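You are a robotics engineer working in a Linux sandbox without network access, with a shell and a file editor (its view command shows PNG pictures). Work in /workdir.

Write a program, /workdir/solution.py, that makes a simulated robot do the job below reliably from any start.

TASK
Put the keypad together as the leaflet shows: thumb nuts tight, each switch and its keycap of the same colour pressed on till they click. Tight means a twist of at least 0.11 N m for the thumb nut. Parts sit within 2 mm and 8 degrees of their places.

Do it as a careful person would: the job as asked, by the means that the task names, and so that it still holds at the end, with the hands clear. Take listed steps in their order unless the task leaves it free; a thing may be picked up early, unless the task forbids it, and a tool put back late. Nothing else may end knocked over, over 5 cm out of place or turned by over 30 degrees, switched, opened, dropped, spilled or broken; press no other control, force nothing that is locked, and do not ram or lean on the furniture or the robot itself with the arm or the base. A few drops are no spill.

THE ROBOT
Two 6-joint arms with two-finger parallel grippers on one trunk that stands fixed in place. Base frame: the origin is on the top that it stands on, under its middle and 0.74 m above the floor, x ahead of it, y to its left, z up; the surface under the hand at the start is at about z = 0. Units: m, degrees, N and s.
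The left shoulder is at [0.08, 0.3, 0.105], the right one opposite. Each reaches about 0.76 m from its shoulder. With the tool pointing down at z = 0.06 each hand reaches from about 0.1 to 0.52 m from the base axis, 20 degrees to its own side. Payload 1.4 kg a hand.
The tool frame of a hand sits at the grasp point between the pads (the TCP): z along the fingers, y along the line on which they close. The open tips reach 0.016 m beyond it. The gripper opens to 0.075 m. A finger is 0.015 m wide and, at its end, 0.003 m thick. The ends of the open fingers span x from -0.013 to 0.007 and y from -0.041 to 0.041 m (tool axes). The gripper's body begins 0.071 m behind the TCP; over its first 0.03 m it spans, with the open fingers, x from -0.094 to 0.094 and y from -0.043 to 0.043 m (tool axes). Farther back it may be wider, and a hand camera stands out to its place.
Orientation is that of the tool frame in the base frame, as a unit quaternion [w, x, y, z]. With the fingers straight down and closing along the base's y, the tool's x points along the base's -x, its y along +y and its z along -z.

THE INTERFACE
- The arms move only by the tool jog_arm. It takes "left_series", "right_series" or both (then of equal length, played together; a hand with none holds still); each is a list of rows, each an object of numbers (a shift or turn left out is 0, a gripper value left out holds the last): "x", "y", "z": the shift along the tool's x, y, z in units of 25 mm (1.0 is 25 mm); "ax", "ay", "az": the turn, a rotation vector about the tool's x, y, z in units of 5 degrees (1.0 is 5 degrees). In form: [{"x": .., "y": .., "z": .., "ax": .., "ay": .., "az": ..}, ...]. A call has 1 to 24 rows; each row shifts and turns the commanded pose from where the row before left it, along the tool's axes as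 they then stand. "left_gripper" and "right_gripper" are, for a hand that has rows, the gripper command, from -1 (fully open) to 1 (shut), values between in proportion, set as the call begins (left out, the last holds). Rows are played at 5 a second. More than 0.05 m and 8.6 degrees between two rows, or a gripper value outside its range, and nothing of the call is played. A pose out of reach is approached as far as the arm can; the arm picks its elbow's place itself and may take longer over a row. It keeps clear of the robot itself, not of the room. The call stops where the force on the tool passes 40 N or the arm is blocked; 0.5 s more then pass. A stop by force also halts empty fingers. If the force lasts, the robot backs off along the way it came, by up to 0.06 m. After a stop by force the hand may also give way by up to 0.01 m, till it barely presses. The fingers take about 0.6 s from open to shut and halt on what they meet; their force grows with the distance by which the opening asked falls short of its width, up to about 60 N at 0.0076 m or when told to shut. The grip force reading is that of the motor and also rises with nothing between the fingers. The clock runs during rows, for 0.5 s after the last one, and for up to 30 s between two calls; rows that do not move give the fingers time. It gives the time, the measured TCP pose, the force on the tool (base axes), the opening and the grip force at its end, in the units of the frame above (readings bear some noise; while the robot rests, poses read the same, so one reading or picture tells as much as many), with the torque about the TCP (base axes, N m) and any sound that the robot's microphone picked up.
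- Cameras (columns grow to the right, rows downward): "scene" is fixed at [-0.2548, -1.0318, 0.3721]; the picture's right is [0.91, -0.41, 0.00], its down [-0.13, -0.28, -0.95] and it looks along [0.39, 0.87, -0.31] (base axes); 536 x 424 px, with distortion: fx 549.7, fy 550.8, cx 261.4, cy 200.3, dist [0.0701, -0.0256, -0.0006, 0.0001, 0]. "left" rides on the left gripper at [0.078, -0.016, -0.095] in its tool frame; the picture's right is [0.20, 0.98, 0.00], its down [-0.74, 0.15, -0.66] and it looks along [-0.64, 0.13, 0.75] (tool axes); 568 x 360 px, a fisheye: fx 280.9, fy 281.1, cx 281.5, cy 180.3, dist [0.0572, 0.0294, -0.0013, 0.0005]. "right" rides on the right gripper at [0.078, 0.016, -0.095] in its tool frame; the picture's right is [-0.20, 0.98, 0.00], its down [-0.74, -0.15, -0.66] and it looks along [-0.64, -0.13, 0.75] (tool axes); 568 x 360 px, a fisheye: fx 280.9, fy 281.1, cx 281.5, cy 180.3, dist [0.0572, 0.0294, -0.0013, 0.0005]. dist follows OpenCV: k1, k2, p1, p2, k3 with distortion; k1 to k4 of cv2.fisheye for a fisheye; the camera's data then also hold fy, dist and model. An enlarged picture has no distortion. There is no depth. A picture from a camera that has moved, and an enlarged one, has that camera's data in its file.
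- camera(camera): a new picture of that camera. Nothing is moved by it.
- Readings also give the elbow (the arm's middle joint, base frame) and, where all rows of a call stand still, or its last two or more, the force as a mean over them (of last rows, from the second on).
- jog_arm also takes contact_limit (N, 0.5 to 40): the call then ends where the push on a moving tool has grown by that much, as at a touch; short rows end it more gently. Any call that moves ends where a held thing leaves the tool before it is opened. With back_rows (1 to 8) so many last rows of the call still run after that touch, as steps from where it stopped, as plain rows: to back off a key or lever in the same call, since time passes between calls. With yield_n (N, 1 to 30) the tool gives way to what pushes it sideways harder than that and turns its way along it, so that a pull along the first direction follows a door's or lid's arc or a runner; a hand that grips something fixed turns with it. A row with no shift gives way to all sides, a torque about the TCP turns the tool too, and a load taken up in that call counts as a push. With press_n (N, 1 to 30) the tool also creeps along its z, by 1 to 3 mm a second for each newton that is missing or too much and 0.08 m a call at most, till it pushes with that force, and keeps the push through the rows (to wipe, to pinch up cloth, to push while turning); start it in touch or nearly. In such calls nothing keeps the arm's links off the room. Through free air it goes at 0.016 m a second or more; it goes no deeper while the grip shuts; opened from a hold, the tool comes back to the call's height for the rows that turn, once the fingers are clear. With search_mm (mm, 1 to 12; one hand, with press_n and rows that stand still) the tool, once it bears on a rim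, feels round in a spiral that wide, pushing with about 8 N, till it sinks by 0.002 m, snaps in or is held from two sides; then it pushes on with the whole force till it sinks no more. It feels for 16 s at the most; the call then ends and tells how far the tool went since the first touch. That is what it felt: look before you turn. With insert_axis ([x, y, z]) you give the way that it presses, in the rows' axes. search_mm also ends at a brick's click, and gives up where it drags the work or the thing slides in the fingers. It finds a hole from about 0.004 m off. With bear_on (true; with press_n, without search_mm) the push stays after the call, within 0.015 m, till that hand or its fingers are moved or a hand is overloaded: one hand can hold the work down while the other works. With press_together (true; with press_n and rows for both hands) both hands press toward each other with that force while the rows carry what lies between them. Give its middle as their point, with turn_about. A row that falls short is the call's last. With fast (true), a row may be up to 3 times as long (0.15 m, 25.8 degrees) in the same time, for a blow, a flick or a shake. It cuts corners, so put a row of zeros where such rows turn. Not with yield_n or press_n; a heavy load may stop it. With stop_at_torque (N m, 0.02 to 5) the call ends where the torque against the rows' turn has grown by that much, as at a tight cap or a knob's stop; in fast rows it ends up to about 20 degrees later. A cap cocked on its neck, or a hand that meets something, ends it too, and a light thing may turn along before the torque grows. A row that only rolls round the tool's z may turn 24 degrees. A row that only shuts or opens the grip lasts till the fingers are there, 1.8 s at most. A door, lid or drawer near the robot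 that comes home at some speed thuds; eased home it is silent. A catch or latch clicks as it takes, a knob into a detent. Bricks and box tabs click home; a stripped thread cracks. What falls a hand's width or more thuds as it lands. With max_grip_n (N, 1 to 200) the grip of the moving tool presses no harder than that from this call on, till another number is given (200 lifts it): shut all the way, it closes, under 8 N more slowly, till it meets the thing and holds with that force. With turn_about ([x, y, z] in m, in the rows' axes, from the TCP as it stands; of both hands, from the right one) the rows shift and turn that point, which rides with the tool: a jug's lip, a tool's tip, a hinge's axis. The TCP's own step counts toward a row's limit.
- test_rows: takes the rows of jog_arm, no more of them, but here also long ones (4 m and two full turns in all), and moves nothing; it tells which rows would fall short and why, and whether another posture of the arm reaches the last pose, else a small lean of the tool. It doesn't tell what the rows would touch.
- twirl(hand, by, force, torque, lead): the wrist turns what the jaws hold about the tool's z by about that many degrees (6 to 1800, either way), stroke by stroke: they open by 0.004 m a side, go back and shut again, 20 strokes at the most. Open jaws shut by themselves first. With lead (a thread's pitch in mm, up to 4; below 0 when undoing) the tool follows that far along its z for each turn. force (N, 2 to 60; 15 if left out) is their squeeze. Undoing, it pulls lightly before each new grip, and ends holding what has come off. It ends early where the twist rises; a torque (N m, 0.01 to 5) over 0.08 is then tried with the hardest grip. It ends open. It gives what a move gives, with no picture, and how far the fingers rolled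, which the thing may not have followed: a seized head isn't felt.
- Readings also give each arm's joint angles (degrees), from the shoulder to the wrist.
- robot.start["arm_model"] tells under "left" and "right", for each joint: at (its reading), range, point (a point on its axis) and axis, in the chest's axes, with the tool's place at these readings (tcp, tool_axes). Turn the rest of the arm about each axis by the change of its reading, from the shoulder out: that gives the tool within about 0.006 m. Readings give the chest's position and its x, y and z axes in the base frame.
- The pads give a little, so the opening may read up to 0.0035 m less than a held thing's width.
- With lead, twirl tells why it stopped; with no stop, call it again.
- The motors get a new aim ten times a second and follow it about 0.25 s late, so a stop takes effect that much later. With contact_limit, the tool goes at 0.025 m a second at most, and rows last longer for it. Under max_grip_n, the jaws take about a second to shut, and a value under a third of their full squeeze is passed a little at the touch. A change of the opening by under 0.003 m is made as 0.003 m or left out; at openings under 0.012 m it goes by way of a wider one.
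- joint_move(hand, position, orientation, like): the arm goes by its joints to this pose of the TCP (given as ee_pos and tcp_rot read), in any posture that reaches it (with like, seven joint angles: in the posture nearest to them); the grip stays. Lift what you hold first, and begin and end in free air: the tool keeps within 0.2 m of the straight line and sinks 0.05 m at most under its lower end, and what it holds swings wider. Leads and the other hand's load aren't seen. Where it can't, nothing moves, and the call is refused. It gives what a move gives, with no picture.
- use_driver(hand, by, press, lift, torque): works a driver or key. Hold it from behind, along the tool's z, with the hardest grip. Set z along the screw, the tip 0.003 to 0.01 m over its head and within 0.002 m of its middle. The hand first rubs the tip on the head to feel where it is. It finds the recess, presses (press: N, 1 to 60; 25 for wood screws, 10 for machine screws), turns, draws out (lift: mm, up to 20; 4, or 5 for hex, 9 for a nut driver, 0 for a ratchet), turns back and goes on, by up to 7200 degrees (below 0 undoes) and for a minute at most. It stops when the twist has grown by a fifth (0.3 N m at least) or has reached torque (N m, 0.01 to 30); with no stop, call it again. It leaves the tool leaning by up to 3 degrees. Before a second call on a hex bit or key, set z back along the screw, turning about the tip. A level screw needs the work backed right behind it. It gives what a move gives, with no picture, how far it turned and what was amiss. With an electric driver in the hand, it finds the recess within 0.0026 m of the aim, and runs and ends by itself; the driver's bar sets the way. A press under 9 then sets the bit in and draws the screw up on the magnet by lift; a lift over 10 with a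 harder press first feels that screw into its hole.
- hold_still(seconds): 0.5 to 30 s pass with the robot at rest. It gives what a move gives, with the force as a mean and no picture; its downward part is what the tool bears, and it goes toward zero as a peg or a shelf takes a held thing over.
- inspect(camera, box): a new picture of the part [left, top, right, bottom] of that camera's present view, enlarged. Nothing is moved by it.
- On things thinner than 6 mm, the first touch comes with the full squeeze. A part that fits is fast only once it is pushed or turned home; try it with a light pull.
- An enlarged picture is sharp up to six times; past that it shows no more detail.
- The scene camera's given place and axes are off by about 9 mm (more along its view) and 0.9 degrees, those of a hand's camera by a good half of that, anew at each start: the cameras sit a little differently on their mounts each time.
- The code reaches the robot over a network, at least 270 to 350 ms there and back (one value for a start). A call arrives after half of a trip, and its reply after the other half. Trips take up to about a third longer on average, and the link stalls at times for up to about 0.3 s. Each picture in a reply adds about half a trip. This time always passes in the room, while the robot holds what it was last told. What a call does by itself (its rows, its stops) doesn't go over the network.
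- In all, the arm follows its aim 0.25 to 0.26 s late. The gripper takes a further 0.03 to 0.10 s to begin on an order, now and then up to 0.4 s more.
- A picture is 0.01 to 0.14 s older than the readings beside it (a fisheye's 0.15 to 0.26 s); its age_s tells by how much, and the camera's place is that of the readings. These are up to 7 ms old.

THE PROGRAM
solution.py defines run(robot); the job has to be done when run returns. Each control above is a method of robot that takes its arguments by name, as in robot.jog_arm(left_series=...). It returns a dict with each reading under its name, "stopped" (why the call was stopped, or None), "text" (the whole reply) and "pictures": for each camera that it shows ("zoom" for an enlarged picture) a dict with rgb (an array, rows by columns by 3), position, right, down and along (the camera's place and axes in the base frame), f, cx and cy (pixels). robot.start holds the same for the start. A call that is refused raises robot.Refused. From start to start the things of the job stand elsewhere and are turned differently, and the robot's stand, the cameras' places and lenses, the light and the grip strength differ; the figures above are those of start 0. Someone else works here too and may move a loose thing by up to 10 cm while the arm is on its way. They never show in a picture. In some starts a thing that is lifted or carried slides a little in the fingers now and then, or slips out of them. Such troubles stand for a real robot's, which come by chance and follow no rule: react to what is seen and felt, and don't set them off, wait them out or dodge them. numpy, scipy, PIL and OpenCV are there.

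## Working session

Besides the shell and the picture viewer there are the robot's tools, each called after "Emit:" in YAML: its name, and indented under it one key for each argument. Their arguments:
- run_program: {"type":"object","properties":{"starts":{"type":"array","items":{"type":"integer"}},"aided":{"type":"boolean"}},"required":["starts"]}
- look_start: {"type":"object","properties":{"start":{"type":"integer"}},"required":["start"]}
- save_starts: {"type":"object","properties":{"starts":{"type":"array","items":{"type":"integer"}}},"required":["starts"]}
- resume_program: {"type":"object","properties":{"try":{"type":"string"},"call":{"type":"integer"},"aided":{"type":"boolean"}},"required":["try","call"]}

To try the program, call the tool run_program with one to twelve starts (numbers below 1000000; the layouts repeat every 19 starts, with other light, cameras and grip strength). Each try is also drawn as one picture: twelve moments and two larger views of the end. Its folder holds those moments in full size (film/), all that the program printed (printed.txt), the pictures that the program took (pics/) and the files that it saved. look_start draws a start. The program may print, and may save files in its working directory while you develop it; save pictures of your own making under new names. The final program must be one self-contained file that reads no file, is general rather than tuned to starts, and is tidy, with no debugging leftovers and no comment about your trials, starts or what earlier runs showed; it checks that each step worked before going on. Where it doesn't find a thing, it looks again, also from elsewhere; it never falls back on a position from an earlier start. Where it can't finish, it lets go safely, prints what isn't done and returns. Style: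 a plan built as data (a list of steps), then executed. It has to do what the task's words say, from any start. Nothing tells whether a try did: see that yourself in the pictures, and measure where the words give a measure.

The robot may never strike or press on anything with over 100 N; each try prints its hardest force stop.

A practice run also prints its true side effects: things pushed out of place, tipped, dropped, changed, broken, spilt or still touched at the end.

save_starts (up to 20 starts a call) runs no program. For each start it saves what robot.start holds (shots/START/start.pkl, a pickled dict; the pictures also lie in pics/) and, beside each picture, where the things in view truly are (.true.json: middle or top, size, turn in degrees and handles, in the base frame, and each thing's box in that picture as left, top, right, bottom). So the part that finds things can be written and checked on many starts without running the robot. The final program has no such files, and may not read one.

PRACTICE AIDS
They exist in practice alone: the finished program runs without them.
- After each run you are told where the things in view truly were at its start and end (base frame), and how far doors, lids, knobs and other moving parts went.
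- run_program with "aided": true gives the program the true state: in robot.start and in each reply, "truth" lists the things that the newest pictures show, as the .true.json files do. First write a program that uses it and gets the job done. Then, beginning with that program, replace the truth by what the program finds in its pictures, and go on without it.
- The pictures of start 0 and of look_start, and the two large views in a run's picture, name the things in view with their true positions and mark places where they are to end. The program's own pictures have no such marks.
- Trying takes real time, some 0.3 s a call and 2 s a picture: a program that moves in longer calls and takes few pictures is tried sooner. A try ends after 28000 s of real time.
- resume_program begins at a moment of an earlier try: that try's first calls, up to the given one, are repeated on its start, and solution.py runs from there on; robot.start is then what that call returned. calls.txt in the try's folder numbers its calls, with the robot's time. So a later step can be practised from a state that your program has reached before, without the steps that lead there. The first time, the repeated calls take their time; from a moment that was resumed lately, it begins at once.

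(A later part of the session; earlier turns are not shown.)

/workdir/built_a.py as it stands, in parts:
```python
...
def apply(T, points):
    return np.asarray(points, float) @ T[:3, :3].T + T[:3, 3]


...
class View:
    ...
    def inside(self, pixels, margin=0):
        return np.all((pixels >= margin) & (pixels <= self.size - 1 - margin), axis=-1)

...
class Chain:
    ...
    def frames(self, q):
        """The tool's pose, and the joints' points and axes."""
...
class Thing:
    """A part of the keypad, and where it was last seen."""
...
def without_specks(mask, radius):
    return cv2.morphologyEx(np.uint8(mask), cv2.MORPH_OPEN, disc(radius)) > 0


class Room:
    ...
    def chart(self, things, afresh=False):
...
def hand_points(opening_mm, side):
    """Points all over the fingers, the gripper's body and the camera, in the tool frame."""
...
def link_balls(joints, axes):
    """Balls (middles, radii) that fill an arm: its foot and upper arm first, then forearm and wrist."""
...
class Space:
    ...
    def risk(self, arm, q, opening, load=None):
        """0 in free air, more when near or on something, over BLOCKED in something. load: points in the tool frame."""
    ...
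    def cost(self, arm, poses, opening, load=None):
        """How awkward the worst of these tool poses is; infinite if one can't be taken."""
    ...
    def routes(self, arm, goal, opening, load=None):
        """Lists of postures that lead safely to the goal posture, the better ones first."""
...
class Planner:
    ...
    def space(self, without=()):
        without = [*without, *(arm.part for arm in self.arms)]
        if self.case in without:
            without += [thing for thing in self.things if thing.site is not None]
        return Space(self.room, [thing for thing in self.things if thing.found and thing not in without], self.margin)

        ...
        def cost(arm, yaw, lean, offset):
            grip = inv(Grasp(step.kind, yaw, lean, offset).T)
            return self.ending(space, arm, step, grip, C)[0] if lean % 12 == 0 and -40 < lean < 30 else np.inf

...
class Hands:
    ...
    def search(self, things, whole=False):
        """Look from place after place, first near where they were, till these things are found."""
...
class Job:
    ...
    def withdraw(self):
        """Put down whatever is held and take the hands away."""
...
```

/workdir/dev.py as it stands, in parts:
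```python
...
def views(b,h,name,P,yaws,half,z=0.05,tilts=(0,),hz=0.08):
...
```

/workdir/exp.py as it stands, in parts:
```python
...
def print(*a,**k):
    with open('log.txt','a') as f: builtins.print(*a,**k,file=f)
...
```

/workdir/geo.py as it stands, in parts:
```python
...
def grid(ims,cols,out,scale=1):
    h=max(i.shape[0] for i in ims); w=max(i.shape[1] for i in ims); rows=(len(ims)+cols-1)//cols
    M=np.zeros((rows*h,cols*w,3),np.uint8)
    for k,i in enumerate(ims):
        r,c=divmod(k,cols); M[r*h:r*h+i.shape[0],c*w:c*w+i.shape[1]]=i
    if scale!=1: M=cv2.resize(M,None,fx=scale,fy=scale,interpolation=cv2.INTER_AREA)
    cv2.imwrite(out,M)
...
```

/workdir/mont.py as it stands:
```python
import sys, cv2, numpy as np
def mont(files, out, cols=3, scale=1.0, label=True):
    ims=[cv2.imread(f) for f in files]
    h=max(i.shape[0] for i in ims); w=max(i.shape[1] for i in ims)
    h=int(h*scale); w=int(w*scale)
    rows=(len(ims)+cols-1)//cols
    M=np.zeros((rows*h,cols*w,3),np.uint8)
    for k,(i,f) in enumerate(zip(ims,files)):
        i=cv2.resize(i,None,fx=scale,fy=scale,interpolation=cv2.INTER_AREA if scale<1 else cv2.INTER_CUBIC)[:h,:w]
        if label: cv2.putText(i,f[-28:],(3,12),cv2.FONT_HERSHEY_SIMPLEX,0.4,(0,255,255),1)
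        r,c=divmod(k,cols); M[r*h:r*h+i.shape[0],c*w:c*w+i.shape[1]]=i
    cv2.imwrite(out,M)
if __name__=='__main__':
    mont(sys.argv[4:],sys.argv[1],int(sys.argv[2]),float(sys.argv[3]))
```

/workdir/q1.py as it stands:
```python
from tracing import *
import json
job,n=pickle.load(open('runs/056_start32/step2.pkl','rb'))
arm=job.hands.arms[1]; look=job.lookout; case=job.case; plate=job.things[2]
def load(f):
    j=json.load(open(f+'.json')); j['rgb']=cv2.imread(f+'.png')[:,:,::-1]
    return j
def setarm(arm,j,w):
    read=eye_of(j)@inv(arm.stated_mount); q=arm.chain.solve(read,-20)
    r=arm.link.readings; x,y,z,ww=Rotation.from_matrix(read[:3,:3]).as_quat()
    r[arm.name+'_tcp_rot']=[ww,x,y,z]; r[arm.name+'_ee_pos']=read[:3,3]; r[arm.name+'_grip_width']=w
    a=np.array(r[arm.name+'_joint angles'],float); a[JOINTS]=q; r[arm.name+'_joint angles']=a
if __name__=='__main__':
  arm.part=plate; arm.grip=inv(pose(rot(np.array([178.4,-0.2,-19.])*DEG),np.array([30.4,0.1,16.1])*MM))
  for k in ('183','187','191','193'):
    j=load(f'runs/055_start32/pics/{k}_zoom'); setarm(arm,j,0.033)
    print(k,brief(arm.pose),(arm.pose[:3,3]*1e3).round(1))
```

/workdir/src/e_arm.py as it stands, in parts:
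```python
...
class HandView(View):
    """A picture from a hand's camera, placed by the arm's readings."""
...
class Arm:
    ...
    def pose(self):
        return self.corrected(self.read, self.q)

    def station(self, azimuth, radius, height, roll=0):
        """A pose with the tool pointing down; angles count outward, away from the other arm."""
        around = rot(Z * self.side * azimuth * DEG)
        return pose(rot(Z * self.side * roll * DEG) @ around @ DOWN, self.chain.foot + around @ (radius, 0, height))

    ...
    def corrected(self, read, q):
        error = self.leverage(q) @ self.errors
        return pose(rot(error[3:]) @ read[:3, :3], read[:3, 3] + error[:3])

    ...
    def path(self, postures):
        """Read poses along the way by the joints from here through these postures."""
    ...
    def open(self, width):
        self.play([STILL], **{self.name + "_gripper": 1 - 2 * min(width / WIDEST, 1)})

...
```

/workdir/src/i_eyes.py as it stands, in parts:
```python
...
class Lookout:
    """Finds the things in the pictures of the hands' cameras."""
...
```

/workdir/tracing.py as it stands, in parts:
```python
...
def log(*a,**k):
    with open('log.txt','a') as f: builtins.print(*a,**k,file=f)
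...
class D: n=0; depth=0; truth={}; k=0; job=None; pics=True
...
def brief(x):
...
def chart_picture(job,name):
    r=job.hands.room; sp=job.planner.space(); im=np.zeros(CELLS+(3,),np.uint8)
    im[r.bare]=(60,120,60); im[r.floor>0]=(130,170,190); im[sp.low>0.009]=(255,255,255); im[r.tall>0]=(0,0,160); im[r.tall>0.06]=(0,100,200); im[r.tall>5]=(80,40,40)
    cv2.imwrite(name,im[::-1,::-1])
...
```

View /workdir/v/a.png

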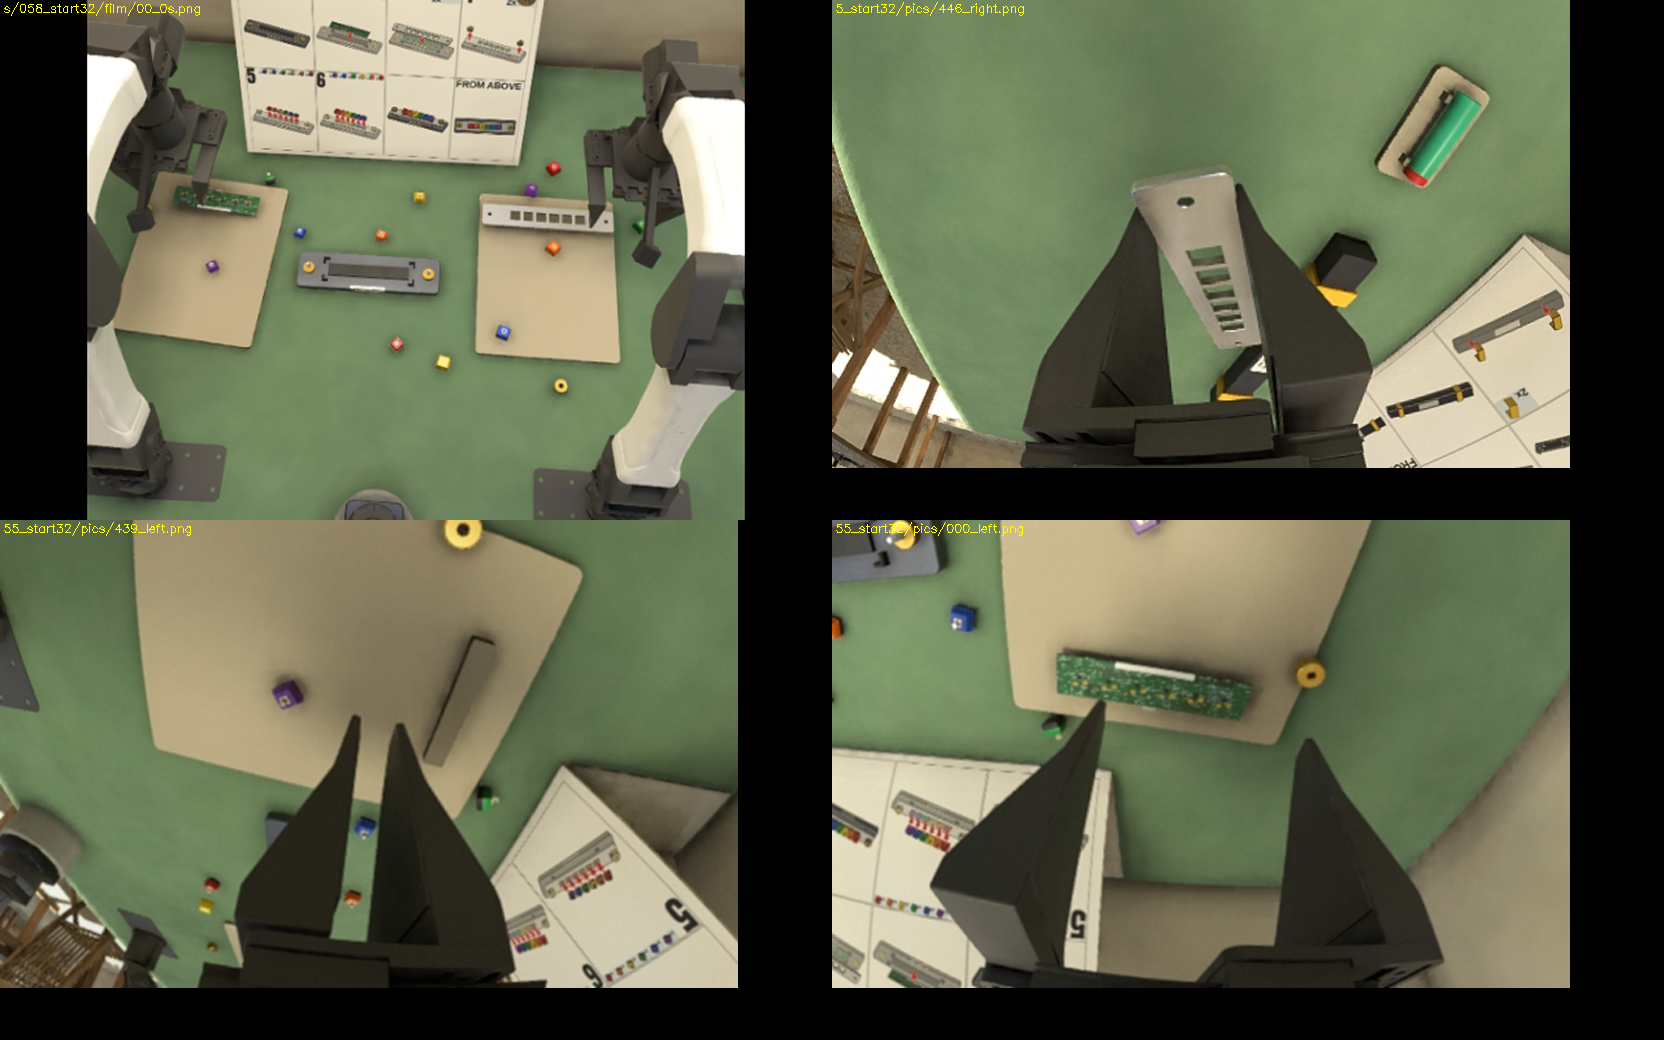

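```bash
cd /workdir; cat > q3.py <<'E'
from q1 import *
room=job.hands.room
chart_picture(job,'v/c0.png')
fs=sorted(glob.glob('runs/055_start32/pics/*_left.png')+glob.glob('runs/055_start32/pics/*_right.png'))
ims=[cv2.imread('v/c0.png')]
for f in fs:
    k=int(f.split('/')[-1][:3])
    if k<195: continue
    a=job.hands.arms['right' in f]; j=load(f[:-4]); setarm(a,j,0.033 if 'right' in f else 0.013)
    a.part=plate if 'right' in f else None; a.grip=pose(rot(np.array([-179.34,-0.09,0.26])*DEG),np.array([-74.1,0,12.9])*MM)
    room.views.append(HandView(j,a)); room.chart(job.things)
    print(k,a.name,brief(a.pose),a.q.round(), 'ymax %.3f'%GROUND[room.inside][:,1].max(), 'ymax at x=.3 %.3f'%GROUND[200][room.inside[200]][:,1].max())
chart_picture(job,'v/c1.png'); ims.append(cv2.imread('v/c1.png'))
grid(ims,2,'v/a.png')
E
python q3.py; rm -rf dbg
```

```text
200 right <345 -135 108 h-152 t0> [29. 28. 74. 83. 92.  2.] ymax 0.626 ymax at x=.3 0.626
204 right <222 -13 109 h-121 t1> [58. 26. 76. 82. 91.  0.] ymax 0.626 ymax at x=.3 0.626
209 right <223 -15 108 h148 t0> [50. 16. 90. 78. 91. 83.] ymax 0.626 ymax at x=.3 0.626
218 left <352 455 108 h116 t5> [-20.  22.  83.  84.  91. -79.] ymax 0.626 ymax at x=.3 0.626
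224 right <294 -536 109 h133 t0> [-42.  25.  77.  82.  93.   6.] ymax 0.626 ymax at x=.3 0.626
229 right <292 -536 109 h44 t1> [-49.  14.  92.  78.  93.  89.] ymax 0.626 ymax at x=.3 0.626
235 left <293 509 105 h-49 t6> [-47.  18.  88.  83.  91.  89.] ymax 0.626 ymax at x=.3 0.626
241 left <396 297 107 h86 t6> [  7.  23.  82.  84.  90. -82.] ymax 0.626 ymax at x=.3 0.626
248 right <225 -589 108 h118 t0> [-57.  24.  79.  81.  93.   6.] ymax 0.626 ymax at x=.3 0.626
252 right <377 -215 108 h-76 t0> [ 22.  18.  88.  79.  92. -80.] ymax 0.626 ymax at x=.3 0.626
301 right <389 -302 109 h89 t0> [-6. 17. 89. 79. 92. 87.] ymax 0.626 ymax at x=.3 0.626
308 left <384 379 107 h101 t6> [ -7.  23.  82.  84.  90. -81.] ymax 0.626 ymax at x=.3 0.626
314 right <344 -135 109 h-62 t1> [ 36.  17.  88.  78.  92. -81.] ymax 0.626 ymax at x=.3 0.626
321 left <343 447 105 h-64 t6> [-34.  20.  86.  83.  91.  87.] ymax 0.626 ymax at x=.3 0.626
327 right <-27 -622 109 h164 t0> [-94.  11.  95.  77.  94. -76.] ymax 0.626 ymax at x=.3 0.626
338 right <380 -387 108 h164 t0> [-14.  27.  75.  82.  93.   4.] ymax 0.626 ymax at x=.3 0.626
344 left <308 74 108 h41 t5> [ 47.  20.  86.  83.  89. -87.] ymax 0.626 ymax at x=.3 0.626
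350 left <387 215 107 h71 t5> [ 20.  22.  83.  84.  90. -84.] ymax 0.626 ymax at x=.3 0.626
356 right <142 19 108 h-16 t0> [ 79.  15.  90.  78.  91. -83.] ymax 0.626 ymax at x=.3 0.626
363 left <300 519 107 h131 t6> [-34.  21.  84.  84.  91. -78.] ymax 0.626 ymax at x=.3 0.626
369 right <224 -589 109 h29 t0> [-64.  13.  93.  78.  94.  89.] ymax 0.626 ymax at x=.3 0.626
378 left <386 296 106 h-94 t6> [-7. 22. 83. 84. 90. 84.] ymax 0.626 ymax at x=.3 0.626
383 left <167 -9 108 h11 t5> [ 76.  15.  91.  82.  89. -88.] ymax 0.626 ymax at x=.3 0.626
389 right <378 -387 109 h74 t0> [-20.  17.  90.  78.  93.  87.] ymax 0.626 ymax at x=.3 0.626
394 right <145 -623 109 h104 t0> [-72.  22.  80.  81.  94.   6.] ymax 0.626 ymax at x=.3 0.626
401 right <345 -135 108 h-151 t0> [29. 28. 75. 83. 92.  2.] ymax 0.626 ymax at x=.3 0.626
405 right <224 -14 107 h-122 t0> [58. 26. 76. 82. 92.  1.] ymax 0.626 ymax at x=.3 0.626
410 right <224 -15 108 h149 t1> [50. 16. 90. 78. 91. 83.] ymax 0.626 ymax at x=.3 0.626
417 left <352 454 107 h116 t6> [-20.  22.  83.  84.  91. -79.] ymax 0.626 ymax at x=.3 0.626
423 right <294 -536 110 h133 t0> [-42.  25.  77.  82.  93.   6.] ymax 0.626 ymax at x=.3 0.626
428 right <292 -537 109 h43 t1> [-49.  14.  92.  78.  94.  89.] ymax 0.626 ymax at x=.3 0.626
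434 left <293 508 104 h-49 t6> [-47.  18.  88.  83.  91.  89.] ymax 0.626 ymax at x=.3 0.626
439 left <397 297 108 h86 t5> [  7.  23.  82.  84.  90. -82.] ymax 0.626 ymax at x=.3 0.626
446 right <224 -588 109 h118 t1> [-57.  23.  80.  81.  94.   6.] ymax 0.626 ymax at x=.3 0.626
450 right <378 -216 107 h-77 t0> [ 22.  19.  87.  79.  92. -80.] ymax 0.626 ymax at x=.3 0.626
454 right <291 -66 111 h-46 t1> [ 51.  17.  88.  79.  91. -82.] ymax 0.626 ymax at x=.3 0.626
```

View /workdir/v/a.png

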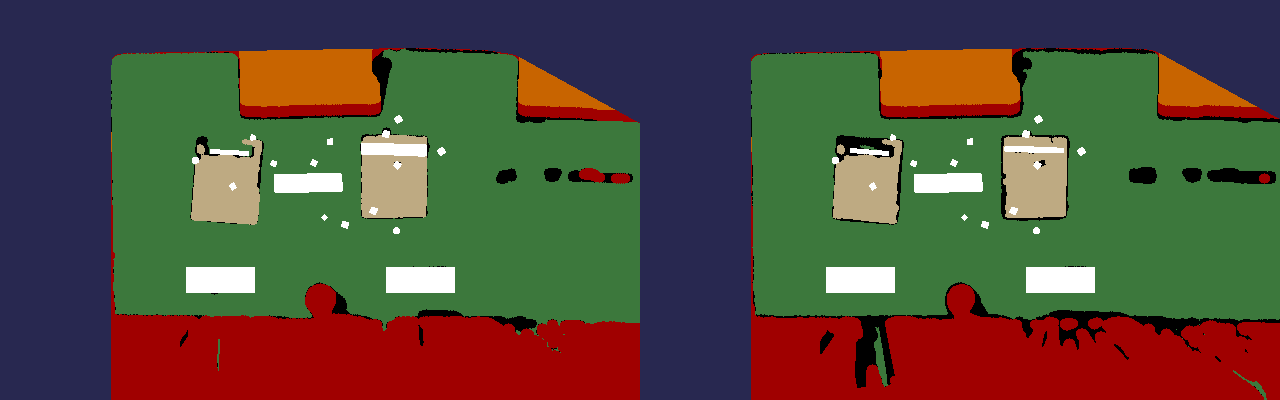

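View /workdir/runs/058_start32/film.png

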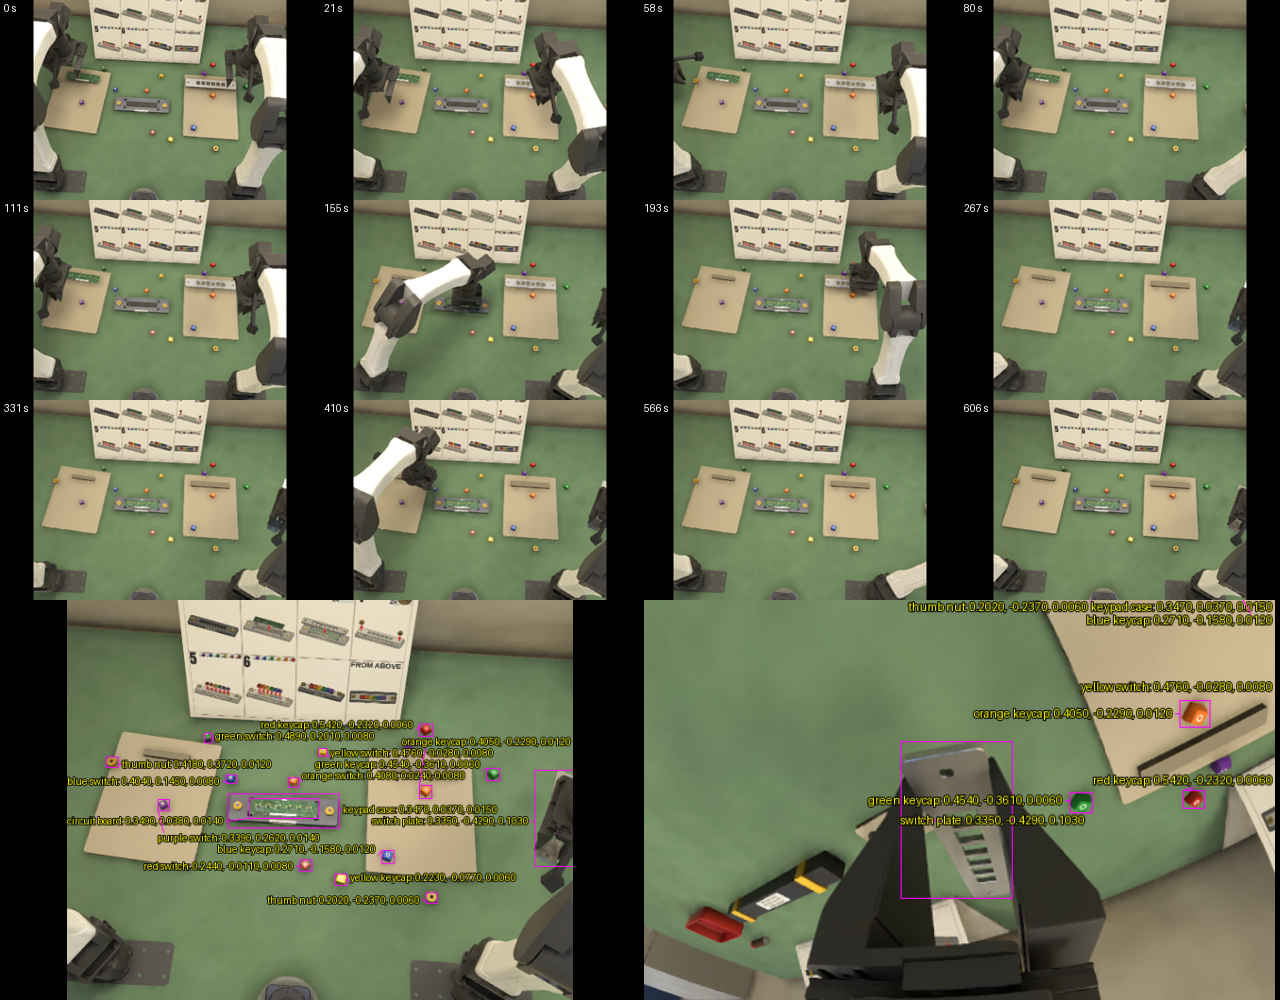

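```bash
cd /workdir; cat > q4.py <<'E'
from q1 import *
a=job.hands.arms[0]; sp=job.planner.space()
q=np.array([-54.4,12.2,92.6,91.2,91.3,-27.])
read,joints,axes=a.chain.frames(q); print(read[:3,3],joints.round(3))
m,r=link_balls(joints,axes); print(np.c_[m,r].round(3)); print(sp.risk(a,q,0.013), job.planner.margin)
print(a.errors.round(2))
for st in STATIONS:
    T=a.station(*st)
    if st[0]>=45:
        c=sp.cost(a,[T],0.02)
        if c<8:
            q=a.joints(T); read,joints,axes=a.chain.frames(q); m,r=link_balls(joints,axes); print(st,round(c,1),q.round(),(m[:,1]+r).max().round(3),apply(a.corrected(read,q),hand_points(13,1))[:,1].max().round(3))
E
python q4.py; P=runs/055_start32/pics;  python mont.py v/a.png 2 1.3 $P/000_scene.png $P/235_left.png $P/363_left.png $P/321_left.png
```

```text
[0.17 0.5  0.14] [[0.06 0.3  0.06]
 [0.07 0.32 0.1 ]
 [0.1  0.36 0.36]
 [0.25 0.57 0.36]
 [0.26 0.58 0.28]
 [0.23 0.54 0.25]]
[[0.06 0.3  0.04 0.04]
 [0.07 0.32 0.1  0.05]
 [0.08 0.33 0.17 0.03]
 [0.09 0.34 0.23 0.03]
 [0.1  0.35 0.3  0.03]
 [0.1  0.36 0.36 0.05]
 [0.14 0.41 0.38 0.04]
 [0.18 0.46 0.38 0.04]
 [0.21 0.52 0.37 0.03]
 [0.25 0.57 0.36 0.04]
 [0.28 0.61 0.27 0.04]]
54.05 0.009
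[-0.    0.09  0.33 -3.06  1.71 -4.49  0.14 -0.07  0.71  0.84  1.26 -0.3  -1.37  0.    0.68  1.05 -0.38 -0.07 -0.1   0.16 -2.14 -0.07  0.03]
(45, 0.27, 0.15, -90) 3.4 [-35.   4.  95.  85.  90. -75.] 0.549 0.554
(45, 0.33, 0.11, -90) 1.7 [-37.  17.  88.  78.  90. -77.] 0.593 0.596
(60, 0.27, 0.15, -90) 3.8 [-49.   4.  95.  85.  90. -74.] 0.613 0.579
(120, 0.27, 0.15, 90) 4.2 [-125.   -1.   98.   85.   89.   89.] 0.617 0.607
```

View /workdir/v/a.png

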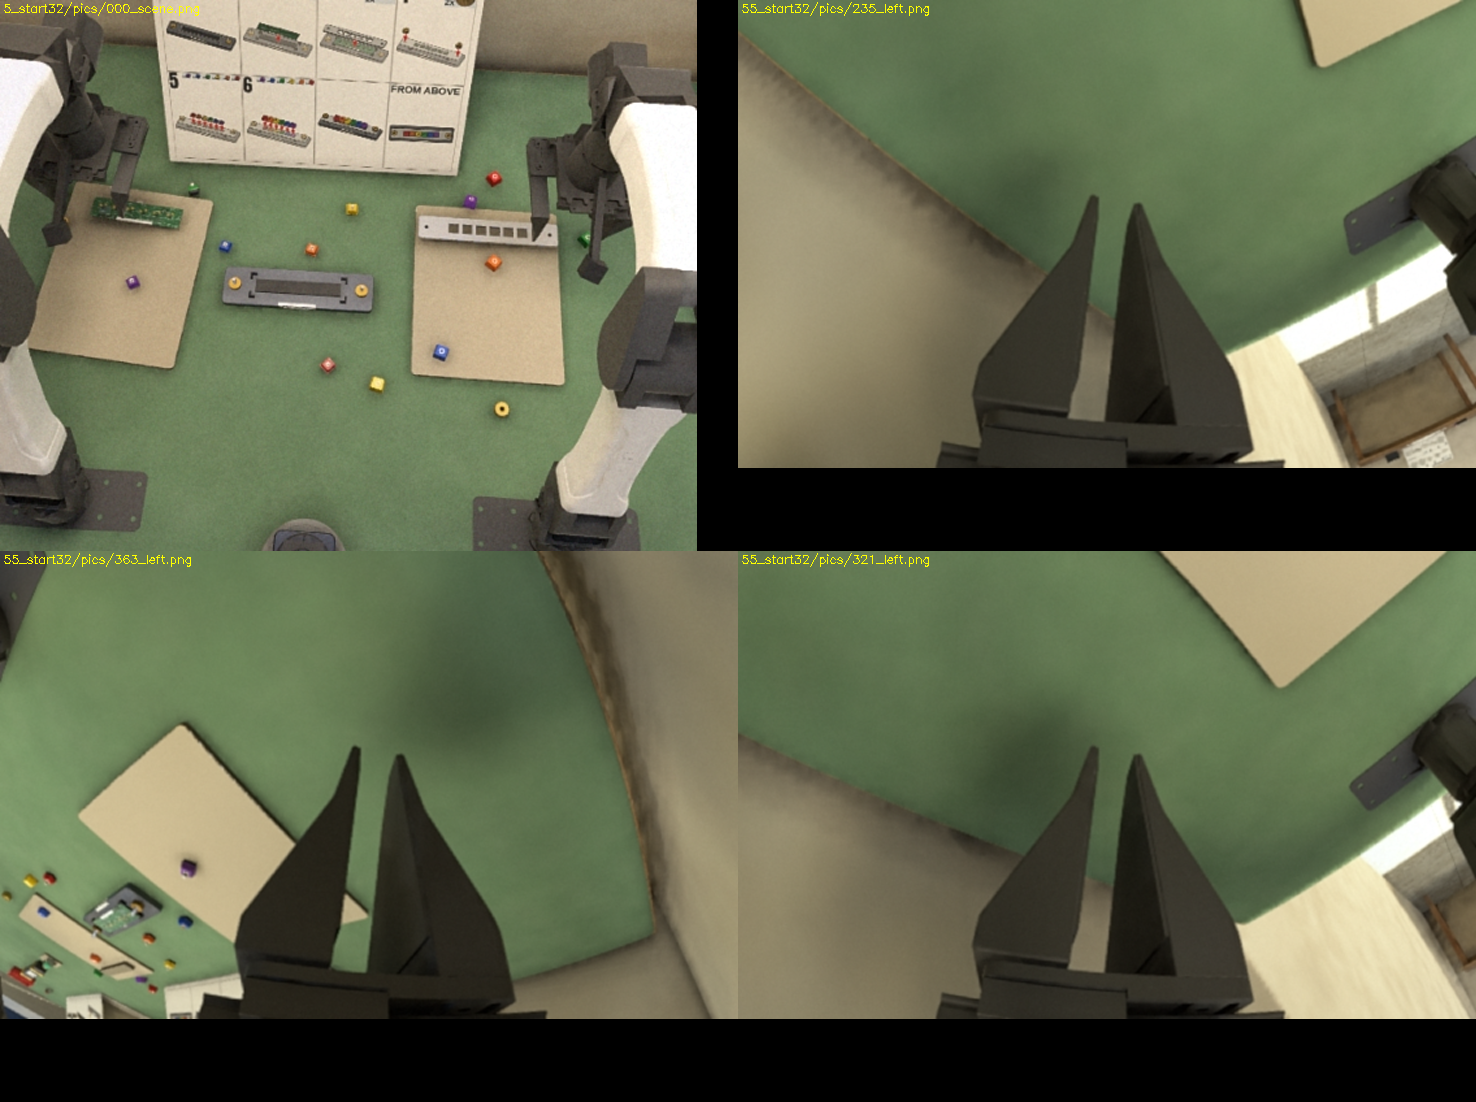

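```bash
cd /workdir; cat > q5.py <<'E'
from q1 import *
import json
a=job.hands.arms[0]; sp=job.planner.space()
def setq(a,q):
    r=a.link.readings; x=np.array(r[a.name+'_joint angles'],float); x[JOINTS]=q; r[a.name+'_joint angles']=x
for start in (a.parking,a.joints(a.station(45,.33,.11,90)),):
  if start is None: continue
  setq(a,start)
  for st in [(45, 0.27, 0.15, -90),(60, 0.27, 0.15, -90),(120, 0.27, 0.15, 90)]:
    g=a.joints(a.station(*st),0)
    for route in itertools.islice(sp.routes(a,g,0.013),2):
        ys=[];rs=[]
        for p,n in zip([start]+route,route):
            for k in np.linspace(0,1,30):
                q=p+(n-p)*k; read,joints,axes=a.chain.frames(q); m,r=link_balls(joints,axes); ys.append((m[:,1]+r).max()); rs.append(sp.risk(a,q,0.013))
        print(st,[q.round() for q in route],'ymax %.3f risk %.1f'%(max(ys),max(rs)))
pts=[]
for d in sorted(glob.glob('shots/*')):
    s={}
    for f in glob.glob(d+'/pics/*.true.json'):
        t=json.load(open(f))
        for th in (t if isinstance(t,list) else t.get('things',[])):
            c=th.get('centre') or th.get('middle'); s[(th['name'],round(c[0],2),round(c[1],2))]=c
    P=np.array([c for (n,*_),c in s.items() if any(k in n for k in('key','switch','nut','board'))]); 
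    if len(P): print(d,len(P),P.min(0)[:2].round(2),P.max(0)[:2].round(2))
E
python q5.py
```

```text
(45, 0.27, 0.15, -90) [array([-35.,   4.,  95.,  85.,  90., -75.])] ymax 0.549 risk 0.0
(45, 0.27, 0.15, -90) [array([-25.,  -7., 103.,  77.,  90.,   0.]), array([-35.,   4.,  95.,  85.,  90., -75.])] ymax 0.549 risk 0.0
(60, 0.27, 0.15, -90) [array([-49.,   4.,  95.,  85.,  90., -74.])] ymax 0.613 risk 0.4
(60, 0.27, 0.15, -90) [array([-25.,  -7., 103.,  77.,  90.,   0.]), array([-49.,   4.,  95.,  85.,  90., -74.])] ymax 0.613 risk 0.4
(120, 0.27, 0.15, 90) [array([-25., -17., 103.,  77.,  90.,   0.]), array([-125.,  -17.,   98.,   85.,   89.,   89.]), array([-125.,   -1.,   98.,   85.,   89.,   89.])] ymax 0.617 risk 0.8
(45, 0.27, 0.15, -90) [array([-51.,   7.,  96.,  77.,  90.,  90.]), array([-35.,   7.,  96.,  77.,  90.,  90.]), array([-35.,   4.,  95.,  85.,  90., -75.])] ymax 0.665 risk 61.2
(45, 0.27, 0.15, -90) [array([-51.,   7.,  96.,  77.,  90.,  90.]), array([-35.,   7.,  96.,  77.,  90.,  90.]), array([-35.,  -7.,  95.,  85.,  90., -75.]), array([-35.,   4.,  95.,  85.,  90., -75.])] ymax 0.665 risk 61.2
(60, 0.27, 0.15, -90) [array([-51.,  -4., 107.,  77.,  90.,  89.]), array([-49.,  -4., 107.,  77.,  90.,  89.]), array([-49.,  -7.,  95.,  85.,  90., -74.]), array([-49.,   4.,  95.,  85.,  90., -74.])] ymax 0.665 risk 61.2
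(60, 0.27, 0.15, -90) [array([-51.,  -4., 107.,  77.,  90.,  90.]), array([-49.,  -4., 107.,  77.,  90.,  90.]), array([-49.,  -7.,  95.,  85.,  90., -74.]), array([-49.,   4.,  95.,  85.,  90., -74.])] ymax 0.665 risk 61.2
(120, 0.27, 0.15, 90) [array([-51.,  -4., 107.,  77.,  90.,  89.]), array([-125.,   -4.,  107.,   77.,   90.,   89.]), array([-125.,  -12.,   98.,   85.,   89.,   89.]), array([-125.,   -1.,   98.,   85.,   89.,   89.])] ymax 0.670 risk 61.2
(120, 0.27, 0.15, 90) [array([-51.,  -4., 107.,  77.,  90.,  89.]), array([-125.,   -4.,  107.,   77.,   90.,   89.]), array([-125.,   -1.,   98.,   85.,   89.,   89.])] ymax 0.670 risk 61.2
shots/0 16 [ 0.04 -0.47] [0.44 0.16]
shots/1 16 [ 0.18 -0.5 ] [0.59 0.22]
shots/10 16 [ 0.04 -0.32] [0.41 0.37]
shots/11 16 [ 0.15 -0.14] [0.56 0.46]
shots/12 16 [0.16 0.08] [0.61 0.62]
shots/13 16 [ 0.2  -0.36] [0.54 0.37]
shots/14 16 [ 0.12 -0.56] [0.51 0.15]
shots/15 16 [ 0.11 -0.39] [0.5  0.38]
shots/16 16 [ 0.15 -0.18] [0.59 0.4 ]
shots/17 16 [ 0.19 -0.04] [0.58 0.53]
shots/18 16 [ 0.14 -0.5 ] [0.49 0.31]
shots/19 16 [ 0.04 -0.47] [0.44 0.16]
shots/2 16 [ 0.11 -0.31] [0.45 0.44]
shots/20 16 [ 0.18 -0.5 ] [0.59 0.22]
shots/21 16 [ 0.11 -0.31] [0.45 0.44]
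shots/22 16 [ 0.15 -0.25] [0.51 0.41]
shots/23 16 [ 0.06 -0.1 ] [0.57 0.59]
shots/24 16 [ 0.21 -0.15] [0.57 0.48]
shots/25 16 [ 0.16 -0.1 ] [0.47 0.57]
shots/26 16 [ 0.14 -0.58] [0.53 0.19]
shots/27 16 [ 0.17 -0.43] [0.5  0.26]
shots/28 16 [ 0.15 -0.38] [0.53 0.29]
shots/29 16 [ 0.04 -0.32] [0.41 0.37]
shots/3 16 [ 0.15 -0.25] [0.51 0.41]
shots/30 16 [ 0.15 -0.14] [0.56 0.46]
shots/31 16 [0.16 0.08] [0.61 0.62]
shots/32 16 [ 0.2  -0.36] [0.54 0.37]
shots/33 16 [ 0.12 -0.56] [0.51 0.15]
shots/34 16 [ 0.11 -0.39] [0.5  0.38]
shots/35 16 [ 0.15 -0.18] [0.59 0.44]
shots/36 16 [ 0.19 -0.04] [0.58 0.53]
shots/37 16 [ 0.14 -0.5 ] [0.49 0.31]
shots/38 16 [ 0.04 -0.47] [0.44 0.16]
shots/4 15 [ 0.06 -0.1 ] [0.57 0.59]
shots/5 16 [ 0.21 -0.15] [0.57 0.48]
shots/6 16 [ 0.16 -0.1 ] [0.47 0.57]
shots/7 16 [ 0.14 -0.58] [0.53 0.19]
shots/8 16 [ 0.17 -0.43] [0.5  0.26]
shots/9 16 [ 0.15 -0.38] [0.53 0.29]
```

```bash
cd /workdir; cat > q6.py <<'E'
from q1 import *
room=job.hands.room
fs=sorted(glob.glob('runs/055_start32/pics/*_left.png')+glob.glob('runs/055_start32/pics/*_right.png'))
room.views=[]; ims=[]
for f in fs:
    k=int(f.split('/')[-1][:3])
    if k>240: continue
    a=job.hands.arms['right' in f]; j=load(f[:-4]); setarm(a,j,0.075 if k==0 else 0.013); a.part=None
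    v=HandView(j,a); room.views.append(v); room.chart(job.things)
    g=without_specks(v.ground==2,0.02)
    print(k,a.name,brief(a.pose),a.q.round(), 'ymax %.3f'%GROUND[room.inside][:,1].max(), 'own %.3f'%GROUND[g][:,1].max(),'raw %.3f'%GROUND[v.ground==2][:,1].max())
    if a.name=='left': ims.append(np.hstack([j['rgb'][:,:,::-1],cv2.resize(np.repeat(np.uint8(v.ground*120)[::-1,::-1,None],3,2),(576,360))]))
grid(ims,2,'v/a.png',0.7)
E
python q6.py; rm -rf dbg
```

```text
0 left <399 298 126 h175 t3> [ 0. 26. 73. 83. 90.  0.] ymax 0.626 own 0.626 raw 0.629
0 right <399 -298 127 h-179 t5> [ 0. 26. 72. 83. 90.  1.] ymax 0.626 own 0.074 raw 0.133
20 right <319 -228 150 h-164 t4> [15. 11. 87. 84. 90. -0.] ymax 0.626 own 0.344 raw 0.365
39 left <337 294 152 h86 t2> [  9.   3.  96.  83.  90. -81.] ymax 0.626 own 0.427 raw 0.433
50 right <343 -465 110 h62 t0> [-34.  16.  90.  79.  93.  85.] ymax 0.626 own -0.256 raw -0.247
59 left <374 380 107 h-79 t1> [-21.  17.  89.  79.  90.  84.] ymax 0.626 own 0.623 raw 0.626
68 right <380 -212 109 h-74 t1> [ 22.  18.  87.  79.  92. -82.] ymax 0.626 own 0.245 raw 0.286
80 right <292 -534 107 h137 t0> [-42.  25.  78.  82.  94.   3.] ymax 0.626 own -0.328 raw -0.325
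85 right <59 -632 108 h-178 t0> [-79.  12.  94.  78.  94. -79.] ymax 0.626 own -0.271 raw -0.238
92 left <355 137 108 h55 t5> [ 34.  21.  85.  84.  88. -86.] ymax 0.626 own 0.326 raw 0.332
98 left <344 447 107 h-65 t6> [-34.  20.  85.  84.  90.  86.] ymax 0.626 own 0.623 raw 0.623
105 right <344 -467 109 h152 t0> [-28.  26.  77.  82.  93.   2.] ymax 0.626 own -0.232 raw -0.226
119 left <397 296 108 h85 t5> [  7.  23.  82.  85.  89. -84.] ymax 0.626 own 0.413 raw 0.419
200 right <345 -135 108 h-152 t0> [29. 28. 74. 83. 92.  2.] ymax 0.626 own 0.479 raw 0.482
204 right <222 -13 109 h-121 t1> [58. 26. 76. 82. 91.  0.] ymax 0.626 own 0.593 raw 0.593
209 right <223 -15 108 h148 t0> [50. 16. 90. 78. 91. 83.] ymax 0.626 own 0.194 raw 0.197
218 left <352 455 108 h116 t5> [-20.  22.  83.  84.  91. -79.] ymax 0.626 own 0.623 raw 0.623
224 right <294 -536 109 h133 t0> [-42.  25.  77.  82.  93.   6.] ymax 0.626 own -0.352 raw -0.331
229 right <292 -536 109 h44 t1> [-49.  14.  92.  78.  93.  89.] ymax 0.626 own -0.292 raw -0.247
235 left <293 509 105 h-49 t6> [-47.  18.  88.  83.  91.  89.] ymax 0.626 own 0.620 raw 0.620
```

View /workdir/v/a.png

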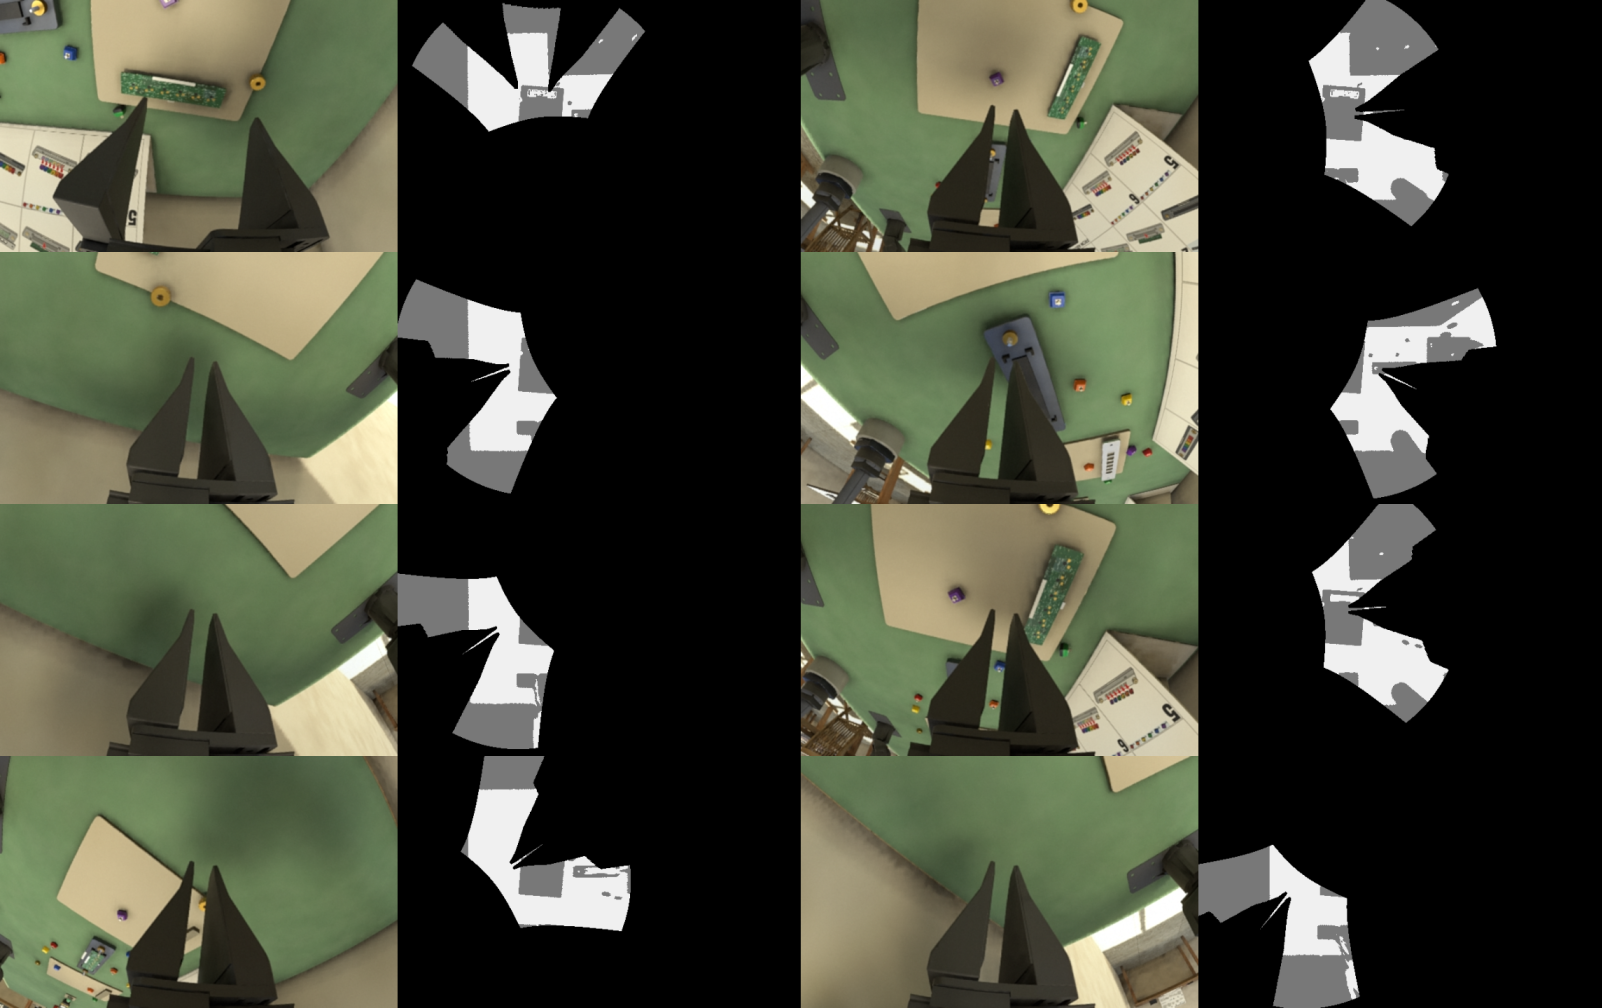

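```bash
cd /workdir; grep -n "=== STEP 2" runs/056_start32/log.txt; cat > solution.py <<'E'
import sys; sys.path.insert(0,'/workdir')
from tracing import *
import tracing
def run(robot):
    job,D.n=pickle.load(open('/workdir/runs/056_start32/step2.pkl','rb')); job.link.robot=robot
    H=job.hands
    _scan=Lookout.scan
    def scan(s,a):
        _scan(s,a); log('   YMAX %.3f'%GROUND[s.room.inside][:,1].max(),a.q.round())
    Lookout.scan=scan
    H.search([Thing('nut','brass')])
    job.withdraw()
E
```

```text
168:=== STEP 2 lay the plate call 174 t 228 real 161
```

Emit:
resume_program:
  try: "056_start32"
  call: 174

```text
start 32: the program ran to its end; ended at 523 s after 196 calls; force stops 0; side effects: none; picture: runs/059_start32/film.png
truly, at the start (base frame, m): keypad case middle [0.347, 0.037, 0.015], turned -89.0 degrees; circuit board middle [0.444, 0.273, 0.013], turned -95.0 degrees; switch plate middle [0.45, -0.22, 0.016], turned -90.0 degrees; thumb nut middle [0.418, 0.372, 0.012], turned 93.0 degrees; thumb nut middle [0.202, -0.237, 0.006], turned 29.0 degrees; red switch middle [0.244, -0.011, 0.008], turned -43.0 degrees; orange switch middle [0.408, 0.024, 0.008], turned -18.0 degrees; yellow switch middle [0.476, -0.028, 0.008], turned 92.0 degrees; green switch middle [0.489, 0.201, 0.008], turned 20.0 degrees; blue switch middle [0.404, 0.145, 0.008], turned -105.0 degrees; purple switch middle [0.339, 0.262, 0.014], turned -147.0 degrees; red keycap middle [0.542, -0.232, 0.006], turned -55.0 degrees; orange keycap middle [0.405, -0.229, 0.012], turned 142.0 degrees; yellow keycap middle [0.223, -0.077, 0.006], turned 167.0 degrees; green keycap middle [0.454, -0.361, 0.006], turned -50.0 degrees; blue keycap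 middle [0.271, -0.158, 0.012], turned 162.0 degrees
truly, at the end (base frame, m): keypad case middle [0.347, 0.037, 0.015], turned -89.0 degrees; circuit board middle [0.349, 0.038, 0.014], turned -89.0 degrees; switch plate middle [0.45, -0.22, 0.016], turned -90.0 degrees; thumb nut middle [0.418, 0.372, 0.012], turned 93.0 degrees; thumb nut middle [0.202, -0.237, 0.006], turned 29.0 degrees; red switch middle [0.244, -0.011, 0.008], turned -43.0 degrees; orange switch middle [0.408, 0.024, 0.008], turned -18.0 degrees; yellow switch middle [0.476, -0.028, 0.008], turned 92.0 degrees; green switch middle [0.489, 0.201, 0.008], turned 20.0 degrees; blue switch middle [0.404, 0.145, 0.008], turned -105.0 degrees; purple switch middle [0.339, 0.262, 0.014], turned -147.0 degrees; red keycap middle [0.542, -0.232, 0.006], turned -55.0 degrees; orange keycap middle [0.405, -0.229, 0.012], turned 142.0 degrees; yellow keycap middle [0.223, -0.077, 0.006], turned 167.0 degrees; green keycap middle [0.454, -0.361, 0.006], turned -50.0 degrees; blue keycap middle [0.271, -0.158, 0.012], turned 162.0 degrees
```

```bash
cd /workdir; grep "YMAX\|jog_arm\|!!" runs/059_start32/log.txt | cut -c1-200 | tr '\n' ';' | sed 's/  */ /g' | fold -w 220
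```

```text
 YMAX 0.626 [ 35. 15. 91. 78. 88. -81.]; YMAX 0.626 [-27. 26. 76. 83. 93. 4.]; YMAX 0.626 [-10. 4. 95. 85. 89. 86.]; YMAX 0.626 [-20. 17. 89. 79. 93. -78.]; YMAX 0.626 [-78. 12. 94. 78. 94. 88.]; YMAX 0.626 [-15. 26. 76.
 82. 89. 5.]; YMAX 0.626 [ 50. 17. 88. 79. 92. -83.]; YMAX 0.626 [44. 26. 76. 83. 92. 2.]; YMAX 0.626 [-22. 17. 88. 78. 89. 87.]; YMAX 0.626 [-57. 24. 79. 82. 94. 6.]; YMAX 0.626 [-49. 15. 91. 78. 94. -76.]; YMAX 0.626 [
-30. 27. 74. 82. 89. 5.]; YMAX 0.626 [ 8. 18. 88. 79. 92. -79.]; YMAX 0.626 [73. 25. 77. 82. 91. 0.]; YMAX 0.626 [-36. 17. 88. 78. 89. 88.]; YMAX 0.626 [-64. 14. 92. 78. 93. 89.]; YMAX 0.626 [ 20. 16. 90. 78. 88. -80.]; 
YMAX 0.626 [72. 22. 81. 80. 87. 1.]; YMAX 0.626 [-94. 11. 94. 78. 94. -76.]; YMAX 0.626 [-8. 17. 88. 78. 89. 87.]; YMAX 0.626 [-20. 17. 89. 79. 93. 87.]; YMAX 0.626 [ 8. 18. 88. 79. 92. 86.]; YMAX 0.626 [ 6. 17. 89. 78. 
88. 86.]; !! travel the left arm finds no safe way; YMAX 0.626 [-87. 21. 82. 81. 94. 6.]; YMAX 0.626 [-38. 4. 94. 85. 89. 87.]; YMAX 0.626 [ 1. 27. 75. 82. 92. 4.]; YMAX 0.626 [ 50. 2. 97. 85. 88. -80.]; YMAX 0.626 [19. 
4. 95. 85. 88. 83.]; YMAX 0.626 [-23. 5. 94. 85. 89. 86.]; YMAX 0.626 [-49. 15. 91. 78. 93. 88.]; YMAX 0.626 [ 36. 17. 89. 79. 92. -81.]; YMAX 0.626 [ 4. 4. 95. 85. 88. 84.]; YMAX 0.626 [-94. 11. 94. 78. 94. 89.]; YMAX 0
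.629 [-37. 17. 88. 78. 90. -77.]; YMAX 0.629 [ -6. 17. 89. 79. 93. -78.];
```

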